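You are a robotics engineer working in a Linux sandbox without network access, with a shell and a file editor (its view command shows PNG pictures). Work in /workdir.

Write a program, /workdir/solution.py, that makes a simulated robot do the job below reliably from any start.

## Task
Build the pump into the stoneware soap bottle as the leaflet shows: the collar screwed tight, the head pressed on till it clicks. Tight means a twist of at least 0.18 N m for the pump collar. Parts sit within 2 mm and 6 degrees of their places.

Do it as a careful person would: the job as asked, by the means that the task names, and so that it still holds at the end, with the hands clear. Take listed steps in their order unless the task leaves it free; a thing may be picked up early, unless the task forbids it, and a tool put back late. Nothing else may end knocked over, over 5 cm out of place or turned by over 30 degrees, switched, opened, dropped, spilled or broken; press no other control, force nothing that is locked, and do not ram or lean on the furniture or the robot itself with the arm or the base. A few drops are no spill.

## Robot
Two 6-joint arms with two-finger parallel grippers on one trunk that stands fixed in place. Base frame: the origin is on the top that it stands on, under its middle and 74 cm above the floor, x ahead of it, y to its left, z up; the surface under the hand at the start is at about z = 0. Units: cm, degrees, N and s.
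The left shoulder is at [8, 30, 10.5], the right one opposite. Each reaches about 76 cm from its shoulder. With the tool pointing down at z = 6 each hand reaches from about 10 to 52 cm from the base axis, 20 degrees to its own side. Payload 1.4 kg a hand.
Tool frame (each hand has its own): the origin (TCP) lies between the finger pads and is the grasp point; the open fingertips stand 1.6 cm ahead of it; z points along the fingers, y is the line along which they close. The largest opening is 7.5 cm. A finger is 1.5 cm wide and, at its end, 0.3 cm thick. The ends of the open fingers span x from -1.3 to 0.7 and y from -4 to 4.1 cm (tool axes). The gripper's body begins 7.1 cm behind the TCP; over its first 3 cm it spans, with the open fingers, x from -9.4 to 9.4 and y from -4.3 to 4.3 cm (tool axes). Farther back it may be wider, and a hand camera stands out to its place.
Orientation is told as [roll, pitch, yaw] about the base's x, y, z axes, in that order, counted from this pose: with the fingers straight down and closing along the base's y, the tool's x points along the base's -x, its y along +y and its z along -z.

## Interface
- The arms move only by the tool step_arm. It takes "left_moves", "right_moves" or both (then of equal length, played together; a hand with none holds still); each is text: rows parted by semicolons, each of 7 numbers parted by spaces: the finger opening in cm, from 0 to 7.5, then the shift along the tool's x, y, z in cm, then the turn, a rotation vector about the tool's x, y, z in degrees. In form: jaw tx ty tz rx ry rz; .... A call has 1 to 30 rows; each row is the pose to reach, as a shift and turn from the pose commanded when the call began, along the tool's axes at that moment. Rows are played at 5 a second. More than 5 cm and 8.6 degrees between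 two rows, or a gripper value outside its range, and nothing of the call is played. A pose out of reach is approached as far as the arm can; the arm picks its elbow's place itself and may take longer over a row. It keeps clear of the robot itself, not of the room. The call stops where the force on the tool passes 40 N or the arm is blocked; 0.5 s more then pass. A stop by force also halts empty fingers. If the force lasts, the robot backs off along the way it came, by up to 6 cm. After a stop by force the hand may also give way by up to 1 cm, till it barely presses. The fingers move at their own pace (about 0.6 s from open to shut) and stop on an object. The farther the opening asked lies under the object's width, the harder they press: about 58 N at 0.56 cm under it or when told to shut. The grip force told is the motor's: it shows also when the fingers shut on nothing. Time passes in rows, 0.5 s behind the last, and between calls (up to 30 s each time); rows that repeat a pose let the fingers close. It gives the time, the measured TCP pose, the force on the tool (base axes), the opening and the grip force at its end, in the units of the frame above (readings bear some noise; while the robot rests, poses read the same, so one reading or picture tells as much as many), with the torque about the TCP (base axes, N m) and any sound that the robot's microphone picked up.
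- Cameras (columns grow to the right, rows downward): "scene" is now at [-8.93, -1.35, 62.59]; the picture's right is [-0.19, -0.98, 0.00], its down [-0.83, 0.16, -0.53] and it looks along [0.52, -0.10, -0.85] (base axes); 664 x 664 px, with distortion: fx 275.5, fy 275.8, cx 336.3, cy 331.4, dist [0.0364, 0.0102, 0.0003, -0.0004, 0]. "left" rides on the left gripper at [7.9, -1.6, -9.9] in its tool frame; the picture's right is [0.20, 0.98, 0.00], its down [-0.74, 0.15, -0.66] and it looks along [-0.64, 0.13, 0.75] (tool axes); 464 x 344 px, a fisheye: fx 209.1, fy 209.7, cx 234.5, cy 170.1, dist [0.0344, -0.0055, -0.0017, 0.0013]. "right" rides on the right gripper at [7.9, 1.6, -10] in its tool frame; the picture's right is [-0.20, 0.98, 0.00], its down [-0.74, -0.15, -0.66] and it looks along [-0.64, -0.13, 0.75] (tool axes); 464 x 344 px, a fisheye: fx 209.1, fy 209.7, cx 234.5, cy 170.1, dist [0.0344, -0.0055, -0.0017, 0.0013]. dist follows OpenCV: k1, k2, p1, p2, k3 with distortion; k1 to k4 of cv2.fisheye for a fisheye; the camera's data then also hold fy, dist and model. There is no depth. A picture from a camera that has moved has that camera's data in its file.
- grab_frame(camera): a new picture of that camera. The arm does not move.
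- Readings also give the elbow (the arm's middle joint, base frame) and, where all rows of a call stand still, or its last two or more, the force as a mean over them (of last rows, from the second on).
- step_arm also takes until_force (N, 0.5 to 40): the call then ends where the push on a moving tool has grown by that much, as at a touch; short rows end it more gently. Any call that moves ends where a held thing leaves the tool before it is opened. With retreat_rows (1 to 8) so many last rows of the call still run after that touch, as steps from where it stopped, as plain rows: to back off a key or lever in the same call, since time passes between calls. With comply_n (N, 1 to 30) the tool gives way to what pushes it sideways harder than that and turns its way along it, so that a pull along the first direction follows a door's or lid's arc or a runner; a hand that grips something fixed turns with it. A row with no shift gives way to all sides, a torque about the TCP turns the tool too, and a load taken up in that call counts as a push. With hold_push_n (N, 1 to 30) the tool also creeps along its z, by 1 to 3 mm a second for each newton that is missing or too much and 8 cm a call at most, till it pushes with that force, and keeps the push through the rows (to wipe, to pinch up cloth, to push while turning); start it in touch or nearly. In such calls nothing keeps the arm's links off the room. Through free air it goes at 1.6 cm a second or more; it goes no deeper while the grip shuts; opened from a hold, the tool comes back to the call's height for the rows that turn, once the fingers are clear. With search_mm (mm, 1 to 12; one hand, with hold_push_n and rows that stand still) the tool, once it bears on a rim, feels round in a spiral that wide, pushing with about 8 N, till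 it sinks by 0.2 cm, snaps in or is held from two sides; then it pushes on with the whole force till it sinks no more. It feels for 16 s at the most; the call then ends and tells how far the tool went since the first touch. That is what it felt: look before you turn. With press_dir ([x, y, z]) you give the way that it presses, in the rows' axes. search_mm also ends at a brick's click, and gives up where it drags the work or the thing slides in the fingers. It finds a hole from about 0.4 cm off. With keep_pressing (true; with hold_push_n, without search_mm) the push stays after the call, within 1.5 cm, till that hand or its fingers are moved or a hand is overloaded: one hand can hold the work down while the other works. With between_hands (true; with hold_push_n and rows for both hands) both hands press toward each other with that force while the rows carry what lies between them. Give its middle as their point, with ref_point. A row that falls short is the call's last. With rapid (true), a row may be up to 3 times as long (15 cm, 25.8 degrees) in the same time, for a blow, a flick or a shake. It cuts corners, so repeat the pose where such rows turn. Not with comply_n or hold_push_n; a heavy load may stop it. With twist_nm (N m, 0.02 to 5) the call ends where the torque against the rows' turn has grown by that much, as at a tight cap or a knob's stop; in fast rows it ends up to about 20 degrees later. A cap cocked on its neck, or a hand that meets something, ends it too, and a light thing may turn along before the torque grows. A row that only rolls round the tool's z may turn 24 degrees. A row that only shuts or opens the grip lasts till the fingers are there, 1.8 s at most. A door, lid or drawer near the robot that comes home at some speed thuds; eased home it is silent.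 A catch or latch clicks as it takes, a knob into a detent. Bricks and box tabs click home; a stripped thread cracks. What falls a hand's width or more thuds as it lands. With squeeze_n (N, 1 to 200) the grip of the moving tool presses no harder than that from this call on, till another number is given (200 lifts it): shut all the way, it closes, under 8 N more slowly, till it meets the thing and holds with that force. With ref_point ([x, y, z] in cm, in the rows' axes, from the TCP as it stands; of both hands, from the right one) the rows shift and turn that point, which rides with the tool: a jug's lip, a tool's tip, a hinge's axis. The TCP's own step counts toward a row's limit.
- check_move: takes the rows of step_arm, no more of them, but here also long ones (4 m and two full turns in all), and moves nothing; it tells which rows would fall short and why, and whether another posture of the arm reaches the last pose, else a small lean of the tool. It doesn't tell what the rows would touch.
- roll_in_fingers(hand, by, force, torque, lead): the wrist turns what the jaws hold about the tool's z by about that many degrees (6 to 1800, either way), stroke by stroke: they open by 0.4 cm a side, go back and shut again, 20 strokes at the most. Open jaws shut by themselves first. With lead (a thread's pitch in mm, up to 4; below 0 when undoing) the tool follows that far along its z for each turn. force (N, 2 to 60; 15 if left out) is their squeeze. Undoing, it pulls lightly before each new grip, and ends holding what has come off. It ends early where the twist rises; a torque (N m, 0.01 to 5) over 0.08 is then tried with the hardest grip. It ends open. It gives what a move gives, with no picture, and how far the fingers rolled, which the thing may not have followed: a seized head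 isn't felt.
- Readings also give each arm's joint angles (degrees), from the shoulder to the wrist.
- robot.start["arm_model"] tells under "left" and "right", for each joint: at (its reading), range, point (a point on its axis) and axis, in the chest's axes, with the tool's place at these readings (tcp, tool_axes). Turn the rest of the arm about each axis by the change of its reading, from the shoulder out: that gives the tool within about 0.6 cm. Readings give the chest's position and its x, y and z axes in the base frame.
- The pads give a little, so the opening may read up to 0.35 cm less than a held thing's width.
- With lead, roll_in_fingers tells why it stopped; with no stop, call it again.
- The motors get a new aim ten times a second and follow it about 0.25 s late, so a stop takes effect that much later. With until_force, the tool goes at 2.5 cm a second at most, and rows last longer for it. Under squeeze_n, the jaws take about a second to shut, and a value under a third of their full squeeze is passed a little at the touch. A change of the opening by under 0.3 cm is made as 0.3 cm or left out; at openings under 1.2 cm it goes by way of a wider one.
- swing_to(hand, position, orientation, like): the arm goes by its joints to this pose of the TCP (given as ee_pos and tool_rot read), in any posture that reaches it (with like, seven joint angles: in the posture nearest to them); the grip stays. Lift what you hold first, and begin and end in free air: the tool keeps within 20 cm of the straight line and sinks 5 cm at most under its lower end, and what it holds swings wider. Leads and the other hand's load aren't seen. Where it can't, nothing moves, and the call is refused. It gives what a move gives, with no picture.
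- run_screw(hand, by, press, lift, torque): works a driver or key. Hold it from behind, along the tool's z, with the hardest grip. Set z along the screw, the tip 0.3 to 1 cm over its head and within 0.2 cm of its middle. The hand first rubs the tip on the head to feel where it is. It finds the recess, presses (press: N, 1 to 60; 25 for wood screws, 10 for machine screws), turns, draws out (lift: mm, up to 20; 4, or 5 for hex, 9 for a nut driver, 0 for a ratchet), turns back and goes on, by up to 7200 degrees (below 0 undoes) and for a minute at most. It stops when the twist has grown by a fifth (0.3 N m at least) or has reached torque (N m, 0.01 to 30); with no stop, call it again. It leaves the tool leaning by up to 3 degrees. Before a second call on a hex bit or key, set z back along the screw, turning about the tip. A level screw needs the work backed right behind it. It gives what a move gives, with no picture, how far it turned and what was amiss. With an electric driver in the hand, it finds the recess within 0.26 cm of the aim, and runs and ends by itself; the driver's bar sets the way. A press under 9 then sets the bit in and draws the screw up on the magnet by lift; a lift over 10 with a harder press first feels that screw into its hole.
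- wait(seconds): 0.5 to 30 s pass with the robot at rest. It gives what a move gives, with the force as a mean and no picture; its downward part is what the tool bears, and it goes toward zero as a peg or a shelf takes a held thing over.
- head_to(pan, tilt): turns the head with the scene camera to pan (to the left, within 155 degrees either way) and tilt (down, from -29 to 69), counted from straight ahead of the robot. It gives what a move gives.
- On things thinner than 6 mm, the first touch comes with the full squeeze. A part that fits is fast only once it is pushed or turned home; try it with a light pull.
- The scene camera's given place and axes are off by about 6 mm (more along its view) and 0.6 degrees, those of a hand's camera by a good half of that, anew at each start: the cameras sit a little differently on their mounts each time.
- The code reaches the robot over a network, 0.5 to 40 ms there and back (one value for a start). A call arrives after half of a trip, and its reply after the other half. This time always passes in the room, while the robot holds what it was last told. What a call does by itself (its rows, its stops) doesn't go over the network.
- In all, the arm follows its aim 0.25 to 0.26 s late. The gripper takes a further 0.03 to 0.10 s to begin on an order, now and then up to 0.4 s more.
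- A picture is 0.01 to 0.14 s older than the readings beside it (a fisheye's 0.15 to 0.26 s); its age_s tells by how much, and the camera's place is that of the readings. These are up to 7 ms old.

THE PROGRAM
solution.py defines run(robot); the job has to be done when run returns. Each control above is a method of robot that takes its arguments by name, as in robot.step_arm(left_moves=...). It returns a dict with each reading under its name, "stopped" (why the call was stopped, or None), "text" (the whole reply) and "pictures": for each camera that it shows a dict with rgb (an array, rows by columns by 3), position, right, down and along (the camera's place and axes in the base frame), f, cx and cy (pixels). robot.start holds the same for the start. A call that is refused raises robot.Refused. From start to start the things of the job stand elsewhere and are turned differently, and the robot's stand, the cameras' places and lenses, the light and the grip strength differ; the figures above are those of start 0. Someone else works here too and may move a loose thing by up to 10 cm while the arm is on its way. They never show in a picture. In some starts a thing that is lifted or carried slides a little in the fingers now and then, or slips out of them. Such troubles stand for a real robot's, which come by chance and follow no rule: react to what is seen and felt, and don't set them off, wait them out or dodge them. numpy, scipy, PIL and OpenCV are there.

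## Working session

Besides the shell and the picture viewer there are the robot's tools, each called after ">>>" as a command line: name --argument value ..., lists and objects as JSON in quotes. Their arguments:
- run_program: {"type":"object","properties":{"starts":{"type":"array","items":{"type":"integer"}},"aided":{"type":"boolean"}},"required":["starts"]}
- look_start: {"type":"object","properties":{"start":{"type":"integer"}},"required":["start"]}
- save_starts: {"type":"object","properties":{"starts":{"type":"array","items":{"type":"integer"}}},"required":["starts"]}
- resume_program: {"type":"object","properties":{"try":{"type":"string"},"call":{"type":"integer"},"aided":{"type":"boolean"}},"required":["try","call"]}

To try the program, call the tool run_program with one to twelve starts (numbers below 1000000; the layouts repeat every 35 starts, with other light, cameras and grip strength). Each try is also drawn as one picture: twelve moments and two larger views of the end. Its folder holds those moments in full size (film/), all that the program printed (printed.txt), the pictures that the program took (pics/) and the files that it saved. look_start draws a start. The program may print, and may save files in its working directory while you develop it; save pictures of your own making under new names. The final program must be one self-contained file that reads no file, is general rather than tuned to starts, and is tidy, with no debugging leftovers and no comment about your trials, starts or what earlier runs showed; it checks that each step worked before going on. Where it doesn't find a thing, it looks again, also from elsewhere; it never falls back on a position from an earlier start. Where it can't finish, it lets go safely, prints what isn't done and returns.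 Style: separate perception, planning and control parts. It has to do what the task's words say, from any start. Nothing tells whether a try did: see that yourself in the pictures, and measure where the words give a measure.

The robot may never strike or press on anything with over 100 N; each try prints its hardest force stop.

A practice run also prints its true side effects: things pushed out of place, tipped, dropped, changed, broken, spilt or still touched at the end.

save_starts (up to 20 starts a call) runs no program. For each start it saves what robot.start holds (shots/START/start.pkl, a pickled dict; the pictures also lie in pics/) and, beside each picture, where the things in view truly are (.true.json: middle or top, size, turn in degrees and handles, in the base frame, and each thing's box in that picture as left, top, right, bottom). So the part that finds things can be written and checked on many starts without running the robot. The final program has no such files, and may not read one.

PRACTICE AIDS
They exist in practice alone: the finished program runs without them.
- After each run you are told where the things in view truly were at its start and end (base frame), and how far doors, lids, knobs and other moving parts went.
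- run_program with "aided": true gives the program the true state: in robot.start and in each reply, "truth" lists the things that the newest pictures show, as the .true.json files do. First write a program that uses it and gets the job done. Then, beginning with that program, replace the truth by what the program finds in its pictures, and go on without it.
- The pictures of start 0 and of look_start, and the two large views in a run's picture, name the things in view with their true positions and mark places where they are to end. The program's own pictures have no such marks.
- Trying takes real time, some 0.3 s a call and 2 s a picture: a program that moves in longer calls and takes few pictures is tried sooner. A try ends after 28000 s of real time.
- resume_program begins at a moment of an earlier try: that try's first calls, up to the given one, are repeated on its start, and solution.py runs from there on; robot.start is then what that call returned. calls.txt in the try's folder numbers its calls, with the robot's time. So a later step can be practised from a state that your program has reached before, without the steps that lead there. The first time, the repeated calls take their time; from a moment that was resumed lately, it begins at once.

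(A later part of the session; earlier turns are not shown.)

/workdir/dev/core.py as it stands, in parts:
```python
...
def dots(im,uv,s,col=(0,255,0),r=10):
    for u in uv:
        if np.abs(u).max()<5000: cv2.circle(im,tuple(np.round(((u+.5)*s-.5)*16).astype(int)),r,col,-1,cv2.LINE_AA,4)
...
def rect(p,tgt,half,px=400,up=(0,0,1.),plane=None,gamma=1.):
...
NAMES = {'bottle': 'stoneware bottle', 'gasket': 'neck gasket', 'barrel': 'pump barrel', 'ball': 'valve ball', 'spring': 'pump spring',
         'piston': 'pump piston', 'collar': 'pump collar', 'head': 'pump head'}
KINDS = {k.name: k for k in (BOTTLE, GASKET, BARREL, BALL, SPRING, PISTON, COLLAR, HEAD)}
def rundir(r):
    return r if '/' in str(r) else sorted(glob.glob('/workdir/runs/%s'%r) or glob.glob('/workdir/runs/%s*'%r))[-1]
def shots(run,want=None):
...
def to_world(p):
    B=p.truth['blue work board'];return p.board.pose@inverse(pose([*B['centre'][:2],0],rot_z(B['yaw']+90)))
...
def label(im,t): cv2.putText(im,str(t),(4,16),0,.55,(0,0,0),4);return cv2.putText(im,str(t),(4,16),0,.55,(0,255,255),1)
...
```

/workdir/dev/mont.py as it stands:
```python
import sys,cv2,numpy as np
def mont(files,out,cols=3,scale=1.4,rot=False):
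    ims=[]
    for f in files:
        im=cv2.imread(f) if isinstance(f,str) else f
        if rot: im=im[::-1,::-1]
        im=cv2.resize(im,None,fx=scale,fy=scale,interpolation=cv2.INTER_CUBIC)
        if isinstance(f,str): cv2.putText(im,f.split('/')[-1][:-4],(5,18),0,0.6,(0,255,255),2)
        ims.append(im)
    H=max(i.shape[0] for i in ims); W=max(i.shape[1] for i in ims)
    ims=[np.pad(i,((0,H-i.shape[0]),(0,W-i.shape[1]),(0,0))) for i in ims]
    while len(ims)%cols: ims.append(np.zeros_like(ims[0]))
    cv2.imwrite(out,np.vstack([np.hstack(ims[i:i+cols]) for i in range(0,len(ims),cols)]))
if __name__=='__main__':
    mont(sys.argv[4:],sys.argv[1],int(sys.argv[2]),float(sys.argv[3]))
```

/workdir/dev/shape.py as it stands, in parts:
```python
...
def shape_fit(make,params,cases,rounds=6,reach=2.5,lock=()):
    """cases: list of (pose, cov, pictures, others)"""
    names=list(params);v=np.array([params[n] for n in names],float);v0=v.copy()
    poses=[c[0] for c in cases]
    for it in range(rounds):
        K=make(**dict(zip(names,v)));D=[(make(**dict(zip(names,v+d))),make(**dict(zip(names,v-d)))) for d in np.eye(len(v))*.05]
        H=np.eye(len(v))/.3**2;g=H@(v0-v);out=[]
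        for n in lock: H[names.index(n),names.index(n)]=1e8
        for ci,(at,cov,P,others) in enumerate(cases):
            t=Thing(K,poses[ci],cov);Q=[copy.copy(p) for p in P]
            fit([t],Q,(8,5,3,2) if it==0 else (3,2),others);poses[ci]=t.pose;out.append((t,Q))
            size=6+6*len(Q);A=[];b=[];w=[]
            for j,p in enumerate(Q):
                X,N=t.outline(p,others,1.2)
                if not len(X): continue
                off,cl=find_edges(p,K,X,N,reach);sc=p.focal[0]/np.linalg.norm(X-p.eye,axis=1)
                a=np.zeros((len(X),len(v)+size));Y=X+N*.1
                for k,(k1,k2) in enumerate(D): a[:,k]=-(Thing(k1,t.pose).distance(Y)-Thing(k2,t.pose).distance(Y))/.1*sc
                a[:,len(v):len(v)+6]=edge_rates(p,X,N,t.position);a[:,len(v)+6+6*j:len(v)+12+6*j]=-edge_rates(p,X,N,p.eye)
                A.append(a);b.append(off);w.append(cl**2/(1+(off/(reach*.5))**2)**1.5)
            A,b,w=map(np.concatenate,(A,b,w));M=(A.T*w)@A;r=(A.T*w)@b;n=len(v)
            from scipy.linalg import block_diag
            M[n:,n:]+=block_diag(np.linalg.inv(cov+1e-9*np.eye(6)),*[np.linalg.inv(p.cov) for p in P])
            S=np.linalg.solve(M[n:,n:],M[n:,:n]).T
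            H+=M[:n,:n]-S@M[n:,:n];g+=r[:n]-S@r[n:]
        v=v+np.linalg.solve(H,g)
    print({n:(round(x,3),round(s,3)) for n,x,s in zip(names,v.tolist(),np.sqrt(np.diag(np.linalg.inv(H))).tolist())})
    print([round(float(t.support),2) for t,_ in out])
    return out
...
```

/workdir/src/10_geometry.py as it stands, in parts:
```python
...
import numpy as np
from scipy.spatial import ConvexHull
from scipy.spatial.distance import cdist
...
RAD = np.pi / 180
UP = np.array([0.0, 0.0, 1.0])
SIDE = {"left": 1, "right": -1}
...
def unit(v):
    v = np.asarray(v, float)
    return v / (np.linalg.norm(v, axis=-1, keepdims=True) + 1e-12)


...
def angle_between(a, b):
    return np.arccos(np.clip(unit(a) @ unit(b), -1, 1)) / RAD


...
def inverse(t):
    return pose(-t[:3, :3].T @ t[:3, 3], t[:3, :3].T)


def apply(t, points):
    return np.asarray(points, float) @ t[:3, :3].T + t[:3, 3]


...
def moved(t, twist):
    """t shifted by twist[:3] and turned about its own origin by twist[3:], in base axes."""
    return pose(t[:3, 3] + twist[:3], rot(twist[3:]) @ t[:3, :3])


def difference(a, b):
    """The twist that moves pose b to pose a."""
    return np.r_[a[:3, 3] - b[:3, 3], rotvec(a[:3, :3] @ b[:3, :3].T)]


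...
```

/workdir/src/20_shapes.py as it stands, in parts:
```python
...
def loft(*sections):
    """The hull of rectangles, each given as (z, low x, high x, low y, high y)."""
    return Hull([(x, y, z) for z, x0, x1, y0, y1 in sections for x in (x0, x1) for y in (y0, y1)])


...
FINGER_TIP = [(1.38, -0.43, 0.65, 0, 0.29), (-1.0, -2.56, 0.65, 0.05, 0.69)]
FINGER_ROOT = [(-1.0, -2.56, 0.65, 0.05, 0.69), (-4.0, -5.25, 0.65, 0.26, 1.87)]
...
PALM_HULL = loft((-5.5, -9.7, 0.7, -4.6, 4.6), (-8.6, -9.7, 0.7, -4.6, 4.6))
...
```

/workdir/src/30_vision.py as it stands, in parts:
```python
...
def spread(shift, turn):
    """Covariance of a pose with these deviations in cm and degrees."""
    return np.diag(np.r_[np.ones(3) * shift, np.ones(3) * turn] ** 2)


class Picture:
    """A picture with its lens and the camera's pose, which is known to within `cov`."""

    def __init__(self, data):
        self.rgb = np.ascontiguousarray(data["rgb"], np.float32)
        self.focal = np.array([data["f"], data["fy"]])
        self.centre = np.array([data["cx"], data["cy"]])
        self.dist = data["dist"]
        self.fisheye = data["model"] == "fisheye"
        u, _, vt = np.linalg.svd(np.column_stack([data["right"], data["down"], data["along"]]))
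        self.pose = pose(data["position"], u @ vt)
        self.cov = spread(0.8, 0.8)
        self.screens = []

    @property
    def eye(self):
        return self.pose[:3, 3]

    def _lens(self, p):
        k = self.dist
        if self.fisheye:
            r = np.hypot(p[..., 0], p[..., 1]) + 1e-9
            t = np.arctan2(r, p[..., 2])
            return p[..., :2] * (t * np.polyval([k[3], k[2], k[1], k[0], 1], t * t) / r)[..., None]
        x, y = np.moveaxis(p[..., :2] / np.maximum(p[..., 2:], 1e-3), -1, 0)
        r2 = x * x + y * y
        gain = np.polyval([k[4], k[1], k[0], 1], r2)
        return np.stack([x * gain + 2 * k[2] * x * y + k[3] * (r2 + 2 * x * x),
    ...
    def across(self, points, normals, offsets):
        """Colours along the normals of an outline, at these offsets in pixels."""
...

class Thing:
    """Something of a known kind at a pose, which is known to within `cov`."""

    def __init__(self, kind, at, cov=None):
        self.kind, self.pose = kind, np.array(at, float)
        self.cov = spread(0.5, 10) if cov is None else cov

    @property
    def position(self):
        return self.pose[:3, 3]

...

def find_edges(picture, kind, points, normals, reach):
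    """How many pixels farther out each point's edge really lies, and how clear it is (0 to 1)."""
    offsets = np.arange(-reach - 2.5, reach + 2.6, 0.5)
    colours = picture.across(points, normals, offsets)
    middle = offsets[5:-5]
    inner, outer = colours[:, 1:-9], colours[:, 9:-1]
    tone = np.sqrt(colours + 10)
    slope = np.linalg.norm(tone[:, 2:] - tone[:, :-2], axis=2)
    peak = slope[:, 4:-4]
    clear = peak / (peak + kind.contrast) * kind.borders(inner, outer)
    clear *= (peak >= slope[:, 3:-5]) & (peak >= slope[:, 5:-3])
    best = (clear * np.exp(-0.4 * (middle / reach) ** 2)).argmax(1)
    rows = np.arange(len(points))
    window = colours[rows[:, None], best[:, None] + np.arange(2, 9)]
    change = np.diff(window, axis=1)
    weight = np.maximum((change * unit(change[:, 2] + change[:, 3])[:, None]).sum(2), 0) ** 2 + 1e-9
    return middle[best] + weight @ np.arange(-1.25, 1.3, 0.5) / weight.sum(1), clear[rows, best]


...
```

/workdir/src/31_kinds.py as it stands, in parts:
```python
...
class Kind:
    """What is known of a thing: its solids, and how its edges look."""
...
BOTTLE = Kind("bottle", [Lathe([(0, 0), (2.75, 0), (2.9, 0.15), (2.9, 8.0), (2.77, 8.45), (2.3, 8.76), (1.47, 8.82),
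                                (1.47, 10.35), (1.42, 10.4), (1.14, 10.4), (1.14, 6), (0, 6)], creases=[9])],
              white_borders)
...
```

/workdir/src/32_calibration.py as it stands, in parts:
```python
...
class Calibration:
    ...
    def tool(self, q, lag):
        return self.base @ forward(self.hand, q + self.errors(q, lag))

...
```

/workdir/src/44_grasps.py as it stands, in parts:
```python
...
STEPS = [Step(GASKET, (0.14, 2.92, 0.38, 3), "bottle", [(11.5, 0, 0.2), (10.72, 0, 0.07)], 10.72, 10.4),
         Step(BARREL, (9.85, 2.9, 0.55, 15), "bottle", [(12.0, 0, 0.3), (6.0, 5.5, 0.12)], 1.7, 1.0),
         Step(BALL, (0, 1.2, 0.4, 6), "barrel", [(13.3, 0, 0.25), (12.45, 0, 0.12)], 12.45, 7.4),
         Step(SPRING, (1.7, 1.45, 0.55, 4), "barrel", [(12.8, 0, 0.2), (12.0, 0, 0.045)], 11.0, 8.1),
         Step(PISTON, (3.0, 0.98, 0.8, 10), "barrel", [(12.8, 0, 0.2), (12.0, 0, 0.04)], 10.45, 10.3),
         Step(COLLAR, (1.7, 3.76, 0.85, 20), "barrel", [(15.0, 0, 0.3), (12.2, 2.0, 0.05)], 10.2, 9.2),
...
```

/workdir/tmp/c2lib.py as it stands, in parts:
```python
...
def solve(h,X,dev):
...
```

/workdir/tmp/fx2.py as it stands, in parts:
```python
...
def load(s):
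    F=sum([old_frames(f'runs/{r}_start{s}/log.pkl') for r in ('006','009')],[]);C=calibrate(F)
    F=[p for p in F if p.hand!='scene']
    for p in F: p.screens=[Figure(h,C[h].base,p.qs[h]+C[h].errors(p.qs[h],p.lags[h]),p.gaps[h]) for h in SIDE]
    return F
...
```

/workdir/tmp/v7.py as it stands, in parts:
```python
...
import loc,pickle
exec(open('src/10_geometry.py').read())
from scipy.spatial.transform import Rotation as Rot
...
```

```bash
cd /workdir; cp -r src tmp/src_014; python - <<'EOF'
import re
s=open('src/30_vision.py').read()
s=s.replace('''class Picture:
    """A picture with its lens and the camera's pose, which is known to within `cov`."""
''','''class Body:
    """Something with a pose. It may ride on a carrier: `seat` is then its pose on that, and
    `cov` says how well the seat is known."""

    carrier = None

    @property
    def pose(self):
        return self.seat if self.carrier is None else self.carrier.pose @ self.seat

    @pose.setter
    def pose(self, at):
        self.seat = at if self.carrier is None else inverse(self.carrier.pose) @ at

    @property
    def position(self):
        return self.pose[:3, 3]

    def ride(self, carrier):
        at, self.carrier = self.pose, carrier
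        self.pose = at

    def carriers(self):
        return [self] if self.carrier is None else [self, *self.carrier.carriers()]


class Picture(Body):
    """A picture with its lens and the camera's pose."""
''')
s=s.replace('''class Thing:
    """Something of a known kind at a pose, which is known to within `cov`."""
''','''class Thing(Body):
    """Something of a known kind."""
''')
s=s.replace('''    @property
    def position(self):
        return self.pose[:3, 3]

    @property
    def axis(self):''','''    @property
    def axis(self):''')
i=s.index('def find_edges')
s=s[:i]+'''class Edges:
    """The edges that a picture has near a thing's outline, and how clear they are (0 to 1).
    `rates` tells by how many pixels each point of the outline moves out as the bodies move."""

    def __init__(self, thing, picture, reach, bodies=(), screens=()):
        self.thing, self.reach = thing, reach
        self.points, normals = thing.outline(picture, screens)
        offsets = np.arange(-reach - 2.5, reach + 2.6, 0.5)
        self.colours = picture.across(self.points, normals, offsets)
        self.offsets = offsets[5:-5]
        tone = np.sqrt(self.colours + 10)
        slope = np.linalg.norm(tone[:, 2:] - tone[:, :-2], axis=2)
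        peak = slope[:, 4:-4]
        self.clear = peak / (peak + thing.kind.contrast) * (peak >= np.maximum(slope[:, 3:-5], slope[:, 5:-3]))
        self.clear *= thing.kind.borders(self.colours[:, 1:-9], self.colours[:, 9:-1])
        scale = picture.focal[0] / np.linalg.norm(self.points - picture.eye, axis=1, keepdims=True)
        moving = thing.carriers()
        self.rates = np.hstack([np.zeros((len(scale), 0))] + [
            np.hstack([normals, np.cross(self.points - body.position, normals) * RAD]) * scale
            * ((body in moving) - (body is picture)) for body in bodies])

    def nearest(self, guess, width):
        """For each point, how far out the best edge near the guess lies, and how clear it is."""
        best = (self.clear * np.exp(-0.4 * ((self.offsets - np.c_[guess]) / width) ** 2)).argmax(1)
        rows = np.arange(len(best))
        change = np.diff(self.colours[rows[:, None], best[:, None] + np.arange(2, 9)], axis=1)
        weight = np.maximum((change * unit(change[:, 2] + change[:, 3])[:, None]).sum(2), 0) ** 2 + 1e-9
        return self.offsets[best] + weight @ np.arange(-1.25, 1.3, 0.5) / weight.sum(1), self.clear[rows, best]

    def likeliest(self, step, cov):
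        """The shift of the whole outline, of those that cov allows round step, that meets most edges."""
        modes, sizes, _ = np.linalg.svd(self.rates @ np.linalg.cholesky(cov), full_matrices=False)
        modes = (modes * sizes)[:, sizes > 0.25 * np.sqrt(len(modes))]
        near = np.exp(-0.5 * ((self.offsets - self.offsets[:, None]) / 0.9) ** 2)
        table = np.pad((self.clear[:, :, None] * near).max(1), ((0, 0), (1, 1)))
        random, best = np.random.default_rng(0), np.zeros((1, modes.shape[1]))
        for scatter, count in ((1.3, 900), (0.4, 40), (0.15, 30)):
            tried = np.vstack([best, *(best + scatter * random.normal(size=(count, *best.shape)))])
            cells = np.round((self.rates @ step + tried @ modes.T + self.reach) * 2 + 1).astype(int)
            score = table[np.arange(len(modes)), np.clip(cells, 0, table.shape[1] - 1)].sum(1)
            best = tried[np.argsort(1.5 * (tried ** 2).sum(1) - score)[:8]]
        return self.rates @ step + modes @ best[0]


def weigh(clear, misses, width, reach):
    return clear ** 2 / (1 + (misses / width) ** 2) ** 1.5 / (0.6 + reach / 10) ** 2


def search(outlines, information):
    """Matches outlines as wholes, one after the other, so that each narrows the search for the next."""
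    pull, matches = np.zeros(len(information)), []
    for edges in outlines:
        cov = np.linalg.inv(information)
        guess = edges.likeliest(cov @ pull, cov)
        offsets, clear = edges.nearest(guess, 1.2)
        weighted = edges.rates.T * weigh(clear, offsets - guess, 1.0, 10)
        information, pull = information + weighted @ edges.rates, pull + weighted @ offsets
        matches.append((offsets, clear))
    return matches, np.linalg.solve(information, pull)


def fit(things, pictures, reaches=(6, 3, 2, 2), others=()):
    """Moves things and cameras, each within its covariance, till outlines lie on edges.
    Each thing is told its `support`: the share of its outline that was found."""
    bodies = sorted([*things, *pictures], key=lambda body: len(body.carriers()))
    seats = [body.seat for body in bodies]
    prior = block_diag(*[np.linalg.inv(body.cov + 1e-10 * np.eye(6)) for body in bodies])
    for thing in things:
        thing.points = thing.support = 0
    for turn, reach in enumerate(reaches):
        outlines = [Edges(thing, picture, reach, bodies,
                          [other for other in (*things, *others) if other is not thing and other.kind.opaque])
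                    for thing in things for picture in pictures]
        outlines = [edges for edges in outlines if len(edges.points)]
        if not outlines:
            return
        if turn == 0 and 3 < reach < 15:
            (matches, step), widths = search(outlines, prior), [1.5, 1.2, 1.0, 1.0]
        else:
            matches, step = [edges.nearest(0, reach) for edges in outlines], np.zeros(len(prior))
            widths = np.array([1.0, 0.7, 0.5, 0.35, 0.3, 0.3]) * reach
        offsets, clear = np.hstack(matches)
        rates = np.vstack([edges.rates for edges in outlines])
        away = np.concatenate([difference(body.pose, body.pose @ inverse(body.seat) @ seat)
                               for body, seat in zip(bodies, seats)])
        for width in widths:
            weighted = rates.T * weigh(clear, offsets - rates @ step, width, reach)
            information = weighted @ rates + prior
            step = np.linalg.solve(information, weighted @ offsets - prior @ away)
        for body, twist in zip(bodies, step.reshape(-1, 6)):
            body.pose = moved(body.pose, twist)
    cov = np.linalg.inv(information)
    for i, body in enumerate(bodies):
        body.cov = cov[6 * i:6 * i + 6, 6 * i:6 * i + 6]
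    found = (np.abs(offsets - rates @ step) < 0.9) & (clear > 0.3)
    for thing in things:
        own = np.concatenate([np.full(len(edges.points), edges.thing is thing) for edges in outlines])
        thing.points, thing.support = own.sum(), found[own].sum() / (own.sum() + 3)
'''
open('src/30_vision.py','w').write(s)
s=open('src/10_geometry.py').read()
s=s.replace("from scipy.spatial import ConvexHull","from scipy.linalg import block_diag\nfrom scipy.spatial import ConvexHull")
open('src/10_geometry.py','w').write(s)
s=open('dev/core.py').read()
s+='''
def find_edges(p,kind,X,N,reach):
    class T:
        def outline(s,a,b): return X,N
        def carriers(s): return []
    t=T();t.kind=kind
    return Edges(t,p,reach).nearest(0,reach)
def edge_rates(picture, points, normals, origin):
    scale = picture.focal[0] / np.linalg.norm(points - picture.eye, axis=1, keepdims=True)
    return np.hstack([normals, np.cross(points - origin, normals) * RAD]) * scale
'''
open('dev/core.py','w').write(s)
EOF
cat > tmp/v2.py <<'EOF'
import sys;sys.path.insert(0,'/workdir/dev')
from core import *
def fingers_kind(gap):
    return Kind("fingers",[loft(*[(z, x0, x1, side * (y0 + gap / 2), side * (y1 + gap / 2)) for z, x0, x1, y0, y1 in sections]) for side in (1, -1) for sections in (FINGER_TIP, FINGER_ROOT)]+[PALM_HULL], black_borders, 0.3)
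def run_one(run,show=()):
    F=pickle.load(open(rundir(run)+'/trace.pkl','rb'))['fits'];S={p.index:p for p in shots(run)};ims=[];cur=None
    for k,f in enumerate(F):
        if len(f['pictures'])<2: continue
        P=[S[j] for j,_ in f['pictures']];A=P[0].s['arms'];hs=[h for h in SIDE if A[h]['held']]
        if not hs: continue
        h=hs[0];name=A[h]['held'];step=[s for s in STEPS if s.name==name][0];own=[p for p in P if p.camera==h][0];oth=[p for p in P if p.camera!=h][0]
        first=cur!=name
        if first:
            cur=name;grasp=A[h]['grasp'];bp=own.s['things']['bottle']
        for p in P: p.screens=[x for x,hh in zip(p.screens,SIDE) if hh!=h]
        bottle=Thing(BOTTLE,pose([*bp[:2,3],1.2]),spread([.12,.12,.01],[.1,.1,0]));T=[bottle]
        for m in own.s['built'][1:]:
            if m in('gasket','barrel'):
                t=Thing(KINDS[m],bottle.pose@pose([0,0,{'gasket':10.43,'barrel':1.0}[m]]),spread([.05,.05,.04],[.3,.3,0]));t.ride(bottle);T.append(t)
        fg=Thing(fingers_kind(A[h]['gap']),own.tool,spread(.03,.1));fg.ride(own)
        grasp=grasp.copy();grasp[1,3]-=apply(grasp,UP*step.height)[1]
        R=np.kron(np.eye(2),own.tool[:3,:3]);held=Thing(KINDS[name],own.tool@grasp)
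        C=spread([.15,.03,.15],[1.5,5,1]) if first else spread([.04,.03,.04],[.7,1,.5])
        C=R@C@R.T;lever=held.position-apply(held.pose,UP*step.height);J=np.eye(6);J[:3,3:]=np.cross(np.eye(3),lever).T*RAD;held.cov=J@C@J.T
        held.ride(fg)
        T+=[fg]+([held] if name!='ball' else [])
        t0=time.time();fit(T,[oth,own],(9,3,2,2));dt=time.time()-t0
        grasp=held.seat;bp=bottle.pose
        Tr=own.truth if own.index>oth.index else oth.truth;W=to_world(own)[:3,:3]
        true=W@(np.array(Tr[NAMES[name]]['centre'])-Tr[NAMES['bottle']]['centre'])
        est=apply(held.pose,held.kind.middle)-apply(bottle.pose,BOTTLE.middle)
        old={n:t for n,t,c in f['things']};oe=apply(old[name],held.kind.middle)-apply(old['bottle'],BOTTLE.middle)-true if name in old else 0
        print(k,name,'err',est-true,'old',oe,'tilt %.1f/%s'%(angle_between(held.axis,UP),Tr[NAMES[name]]['tilt']),'g',apply(grasp,UP*step.height),' '.join('%s %.2f/%d'%(t.kind.name[:3],t.support,t.points) for t in T),'%.1fs'%dt)
        if k in show:
            for p in (own,oth):
                im,to=rect(p,apply(bottle.pose,[0,0,12]),4,380,gamma=.8)
                for t,col in zip(T[::-1],[(0,0,255),(0,255,0),(255,0,255),(255,255,0),(255,0,0)]):
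                    X,N=t.outline(p,[o for o in T if o is not t and o.kind.opaque])
                    if len(X):dots(im,to(X),1,col,12)
                ims.append(label(im,'#%d %s'%(k,p.camera)))
    return ims
if __name__=='__main__':
    ims=run_one('014_start31',[4,10])+run_one('014_start8',[13,20,31,41])
    cv2.imwrite('tmp/v.png',np.vstack([np.hstack(ims[i:i+4]) for i in range(0,12,4)]))
EOF
python tmp/v2.py
```

```text
3 gasket err [-0.07  0.01  0.04] old [-0.04  0.01  0.  ] tilt 0.6/1 g [ 0.22 -0.01  1.24] bot 0.84/466 fin 0.43/1099 gas 0.78/231 0.3s
4 gasket err [ 0.02  0.01 -0.02] old [ 0.27 -0.02 -0.33] tilt 0.3/1 g [ 0.22 -0.01  1.24] bot 0.85/466 fin 0.44/1064 gas 0.73/230 0.2s
5 gasket err [-0.05 -0.   -0.03] old [ 0.39 -0.06 -0.53] tilt 1.4/2 g [ 0.22 -0.01  1.23] bot 0.87/462 fin 0.43/1077 gas 0.72/231 0.3s
6 gasket err [ 0.   -0.01  0.03] old [ 0.45 -0.08 -0.48] tilt 1.9/2 g [ 0.22 -0.01  1.22] bot 0.84/457 fin 0.44/1058 gas 0.76/220 0.2s
7 gasket err [-0.15  0.01 -0.03] old [ 0.35 -0.07 -0.71] tilt 1.8/2 g [ 0.24 -0.    1.21] bot 0.79/411 fin 0.42/1133 gas 0.69/240 0.2s
8 gasket err [-0.01  0.02  0.01] old [ 0.61 -0.08 -0.73] tilt 1.0/2 g [ 0.24 -0.01  1.22] bot 0.82/460 fin 0.41/1168 gas 0.73/236 0.3s
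9 gasket err [-0.04  0.04 -0.  ] old [ 0.68 -0.07 -0.81] tilt 1.8/3 g [ 0.24 -0.01  1.22] bot 0.80/441 fin 0.43/1107 gas 0.75/238 0.3s
10 gasket err [-0.04  0.03  0.02] old [ 0.6  -0.09 -0.71] tilt 1.9/3 g [ 0.24 -0.01  1.21] bot 0.81/450 fin 0.43/1090 gas 0.71/237 0.3s
11 gasket err [ 0.   -0.    0.02] old [ 0.71 -0.13 -1.03] tilt 3.1/3 g [ 0.24 -0.    1.2 ] bot 0.79/451 fin 0.43/1079 gas 0.71/222 0.3s
12 gasket err [ 0.03 -0.04  0.01] old [ 0.74 -0.17 -0.87] tilt 4.7/5 g [ 0.23 -0.    1.22] bot 0.88/455 fin 0.44/1045 gas 0.70/225 0.2s
13 gasket err [-0.05  0.03 -0.04] old [ 0.76 -0.12 -1.16] tilt 4.9/5 g [ 0.24 -0.    1.21] bot 0.84/446 fin 0.45/1076 gas 0.74/224 0.2s
14 gasket err [-0.03 -0.   -0.04] old [ 0.96 -0.15 -1.33] tilt 6.9/7 g [ 0.25 -0.    1.2 ] bot 0.81/445 fin 0.43/1069 gas 0.77/236 0.3s
3 gasket err [-0.02  0.02 -0.03] old [-0.02  0.01 -0.11] tilt 2.0/3 g [ 0.15 -0.    1.47] bot 0.87/389 fin 0.28/1151 gas 0.67/184 0.2s
4 gasket err [-0.05 -0.01 -0.09] old [-0.05 -0.01 -0.1 ] tilt 2.9/4 g [0.14 0.   1.47] bot 0.92/424 fin 0.25/1140 gas 0.88/189 0.2s
5 gasket err [-0.07  0.01 -0.01] old [-0.07  0.01 -0.01] tilt 2.8/4 g [0.14 0.01 1.47] bot 0.90/426 fin 0.26/1161 gas 0.86/191 0.3s
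6 gasket err [-0.02 -0.08 -0.07] old [-0.04 -0.07 -0.06] tilt 1.5/3 g [0.13 0.   1.48] bot 0.90/422 fin 0.27/1145 gas 0.86/190 0.2s
7 gasket err [-0.07 -0.03 -0.11] old [-0.07 -0.04 -0.09] tilt 0.6/0 g [ 0.12 -0.    1.46] bot 0.87/360 fin 0.27/1144 gas 0.77/183 0.2s
8 gasket err [-0.06  0.04 -0.1 ] old [-0.08  0.04 -0.08] tilt 1.9/1 g [ 0.12 -0.01  1.47] bot 0.86/395 fin 0.28/1147 gas 0.71/187 0.2s
9 gasket err [-0.   -0.01 -0.1 ] old [-0.02 -0.01 -0.07] tilt 2.5/1 g [ 0.13 -0.    1.48] bot 0.88/397 fin 0.27/1148 gas 0.69/187 0.2s
13 barrel err [0.02 0.56 0.41] old [0.36 0.24 0.2 ] tilt 1.9/0 g [ 0.29 -0.03  1.1 ] bot 0.74/178 gas 0.78/197 fin 0.32/932 bar 0.48/515 0.3s
14 barrel err [0.09 0.57 0.43] old [0.29 0.24 0.35] tilt 1.3/3 g [ 0.29 -0.02  1.12] bot 0.79/170 gas 0.83/171 fin 0.32/877 bar 0.46/515 0.3s
15 barrel err [0.11 0.54 0.38] old [0.37 0.23 0.38] tilt 1.0/2 g [ 0.29 -0.01  1.17] bot 0.74/177 gas 0.82/194 fin 0.32/919 bar 0.44/517 0.3s
16 barrel err [0.15 0.32 0.34] old [0.36 0.22 0.39] tilt 2.6/4 g [ 0.28 -0.01  1.25] bot 0.75/171 gas 0.82/177 fin 0.35/871 bar 0.43/522 0.3s
17 barrel err [0.13 0.27 0.35] old [0.36 0.18 0.4 ] tilt 2.5/4 g [ 0.27 -0.01  1.28] bot 0.76/171 gas 0.83/175 fin 0.35/873 bar 0.45/517 0.3s
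18 barrel err [-0.44 -0.78  0.28] old [ 0.04 -1.12  0.05] tilt 10.6/6 g [ 0.26 -0.05  1.27] bot 0.75/172 gas 0.55/160 fin 0.33/1017 bar 0.29/477 0.3s
19 barrel err [ 0.09  0.05 -0.06] old [ 0.26  0.06 -0.23] tilt 5.4/5 g [ 0.22 -0.    1.35] bot 0.77/258 gas 0.64/242 fin 0.30/993 bar 0.66/300 0.3s
20 barrel err [ 0.03  0.01 -0.04] old [ 0.17  0.19 -0.28] tilt 5.6/5 g [0.21 0.01 1.38] bot 0.76/253 gas 0.67/245 fin 0.31/985 bar 0.65/305 0.3s
21 barrel err [ 0.08  0.02 -0.04] old [ 0.14  0.09 -0.29] tilt 5.3/5 g [0.21 0.01 1.39] bot 0.76/257 gas 0.68/244 fin 0.31/985 bar 0.69/303 0.3s
22 barrel err [0.01 0.02 0.01] old [ 0.06  0.05 -0.26] tilt 5.2/5 g [0.2  0.02 1.4 ] bot 0.77/254 gas 0.66/250 fin 0.30/983 bar 0.68/305 0.3s
23 barrel err [ 0.05  0.03 -0.05] old [ 0.05  0.04 -0.31] tilt 5.4/5 g [0.21 0.02 1.38] bot 0.76/255 gas 0.67/250 fin 0.31/978 bar 0.70/307 0.3s
24 barrel err [0.   0.04 0.05] old [ 0.05  0.01 -0.22] tilt 2.9/2 g [0.2  0.02 1.41] bot 0.78/259 gas 0.69/251 fin 0.31/990 bar 0.66/302 0.3s
25 barrel err [ 0.01 -0.    0.01] old [ 0.04 -0.02 -0.09] tilt 2.3/2 g [0.19 0.03 1.43] bot 0.73/256 gas 0.70/251 fin 0.31/983 bar 0.71/310 0.3s
26 barrel err [ 0.94 -0.19 -0.49] old [ 0.7  -0.46 -0.44] tilt 5.2/13 g [ 0.19 -0.01  1.4 ] bot 0.29/286 gas 0.26/183 fin 0.29/1080 bar 0.35/220 0.3s
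29 ball err [-0.1  -0.09 -0.03] old 0 tilt 1.3/1 g [0.14 0.   1.28] bot 0.89/302 gas 0.43/79 bar 0.80/160 fin 0.32/1196 0.3s
30 ball err [ 0.05  0.01 -0.08] old 0 tilt 0.6/0 g [0.14 0.   1.28] bot 0.90/296 gas 0.46/78 bar 0.79/163 fin 0.34/1167 0.3s
31 ball err [-0.    0.06  0.  ] old 0 tilt 1.0/1 g [0.14 0.   1.28] bot 0.90/302 gas 0.44/79 bar 0.81/147 fin 0.33/1177 0.3s
32 ball err [ 0.03  0.06 -0.  ] old 0 tilt 0.9/1 g [ 0.14 -0.    1.28] bot 0.89/302 gas 0.54/77 bar 0.81/147 fin 0.33/1172 0.3s
36 spring err [-0.05  0.21  0.05] old [0.05 0.25 0.08] tilt 3.0/2 g [0.28 0.02 0.99] bot 0.90/251 gas 0.65/90 bar 0.76/183 fin 0.37/1138 spr 0.60/121 0.4s
37 spring err [-0.02  0.13  0.09] old [-0.01  0.1  -0.02] tilt 3.7/2 g [ 0.26 -0.01  1.  ] bot 0.88/257 gas 0.66/89 bar 0.73/184 fin 0.37/1103 spr 0.60/115 0.3s
38 spring err [0.02 0.08 0.09] old [ 0.02  0.05 -0.01] tilt 3.7/2 g [ 0.23 -0.02  1.01] bot 0.89/258 gas 0.62/90 bar 0.76/184 fin 0.38/1100 spr 0.47/117 0.3s
39 spring err [-0.01  0.1   0.09] old [-0.    0.08  0.02] tilt 3.4/2 g [ 0.25 -0.01  1.03] bot 0.89/258 gas 0.65/91 bar 0.72/184 fin 0.37/1111 spr 0.53/117 0.3s
40 spring err [0.05 0.09 0.03] old [ 0.03  0.06 -0.02] tilt 1.7/4 g [0.28 0.01 1.01] bot 0.86/263 gas 0.64/91 bar 0.75/184 fin 0.37/1125 spr 0.63/118 0.4s
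41 spring err [0.02 0.12 0.09] old [0.01 0.1  0.07] tilt 1.4/4 g [ 0.29 -0.    1.02] bot 0.89/257 gas 0.67/90 bar 0.73/183 fin 0.37/1134 spr 0.49/117 0.4s
42 spring err [-0.    0.18  0.03] old [-0.03  0.16  0.  ] tilt 1.2/4 g [0.29 0.   0.99] bot 0.87/260 gas 0.65/91 bar 0.77/183 fin 0.37/1111 spr 0.60/118 0.4s
43 spring err [0.06 0.16 0.13] old [0.07 0.15 0.09] tilt 1.1/4 g [0.28 0.   0.99] bot 0.87/264 gas 0.68/90 bar 0.80/183 fin 0.39/1117 spr 0.59/118 0.4s
44 spring err [-0.01  0.1   0.13] old [-0.03  0.07  0.09] tilt 1.3/4 g [0.29 0.   0.98] bot 0.87/265 gas 0.70/89 bar 0.80/183 fin 0.38/1111 spr 0.59/117 0.4s
45 spring err [-0.02  0.11  0.12] old [-0.03  0.08  0.08] tilt 1.4/4 g [ 0.29 -0.    0.98] bot 0.88/267 gas 0.67/90 bar 0.79/184 fin 0.38/1108 spr 0.54/119 0.4s
46 spring err [0.07 0.15 0.12] old [0.05 0.13 0.08] tilt 1.4/4 g [ 0.29 -0.    0.97] bot 0.86/268 gas 0.66/91 bar 0.76/184 fin 0.37/1105 spr 0.56/120 0.3s
47 spring err [0.02 0.11 0.1 ] old [0.   0.08 0.06] tilt 1.9/4 g [0.29 0.   0.98] bot 0.89/268 gas 0.65/89 bar 0.77/184 fin 0.37/1102 spr 0.50/120 0.4s
48 spring err [-0.05  0.06 -0.5 ] old [ 0.    0.01 -0.55] tilt 0.2/6 g [ 0.27 -0.01  0.96] bot 0.89/264 gas 0.68/92 bar 0.77/187 fin 0.36/1122 spr 0.66/62 0.4s
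```

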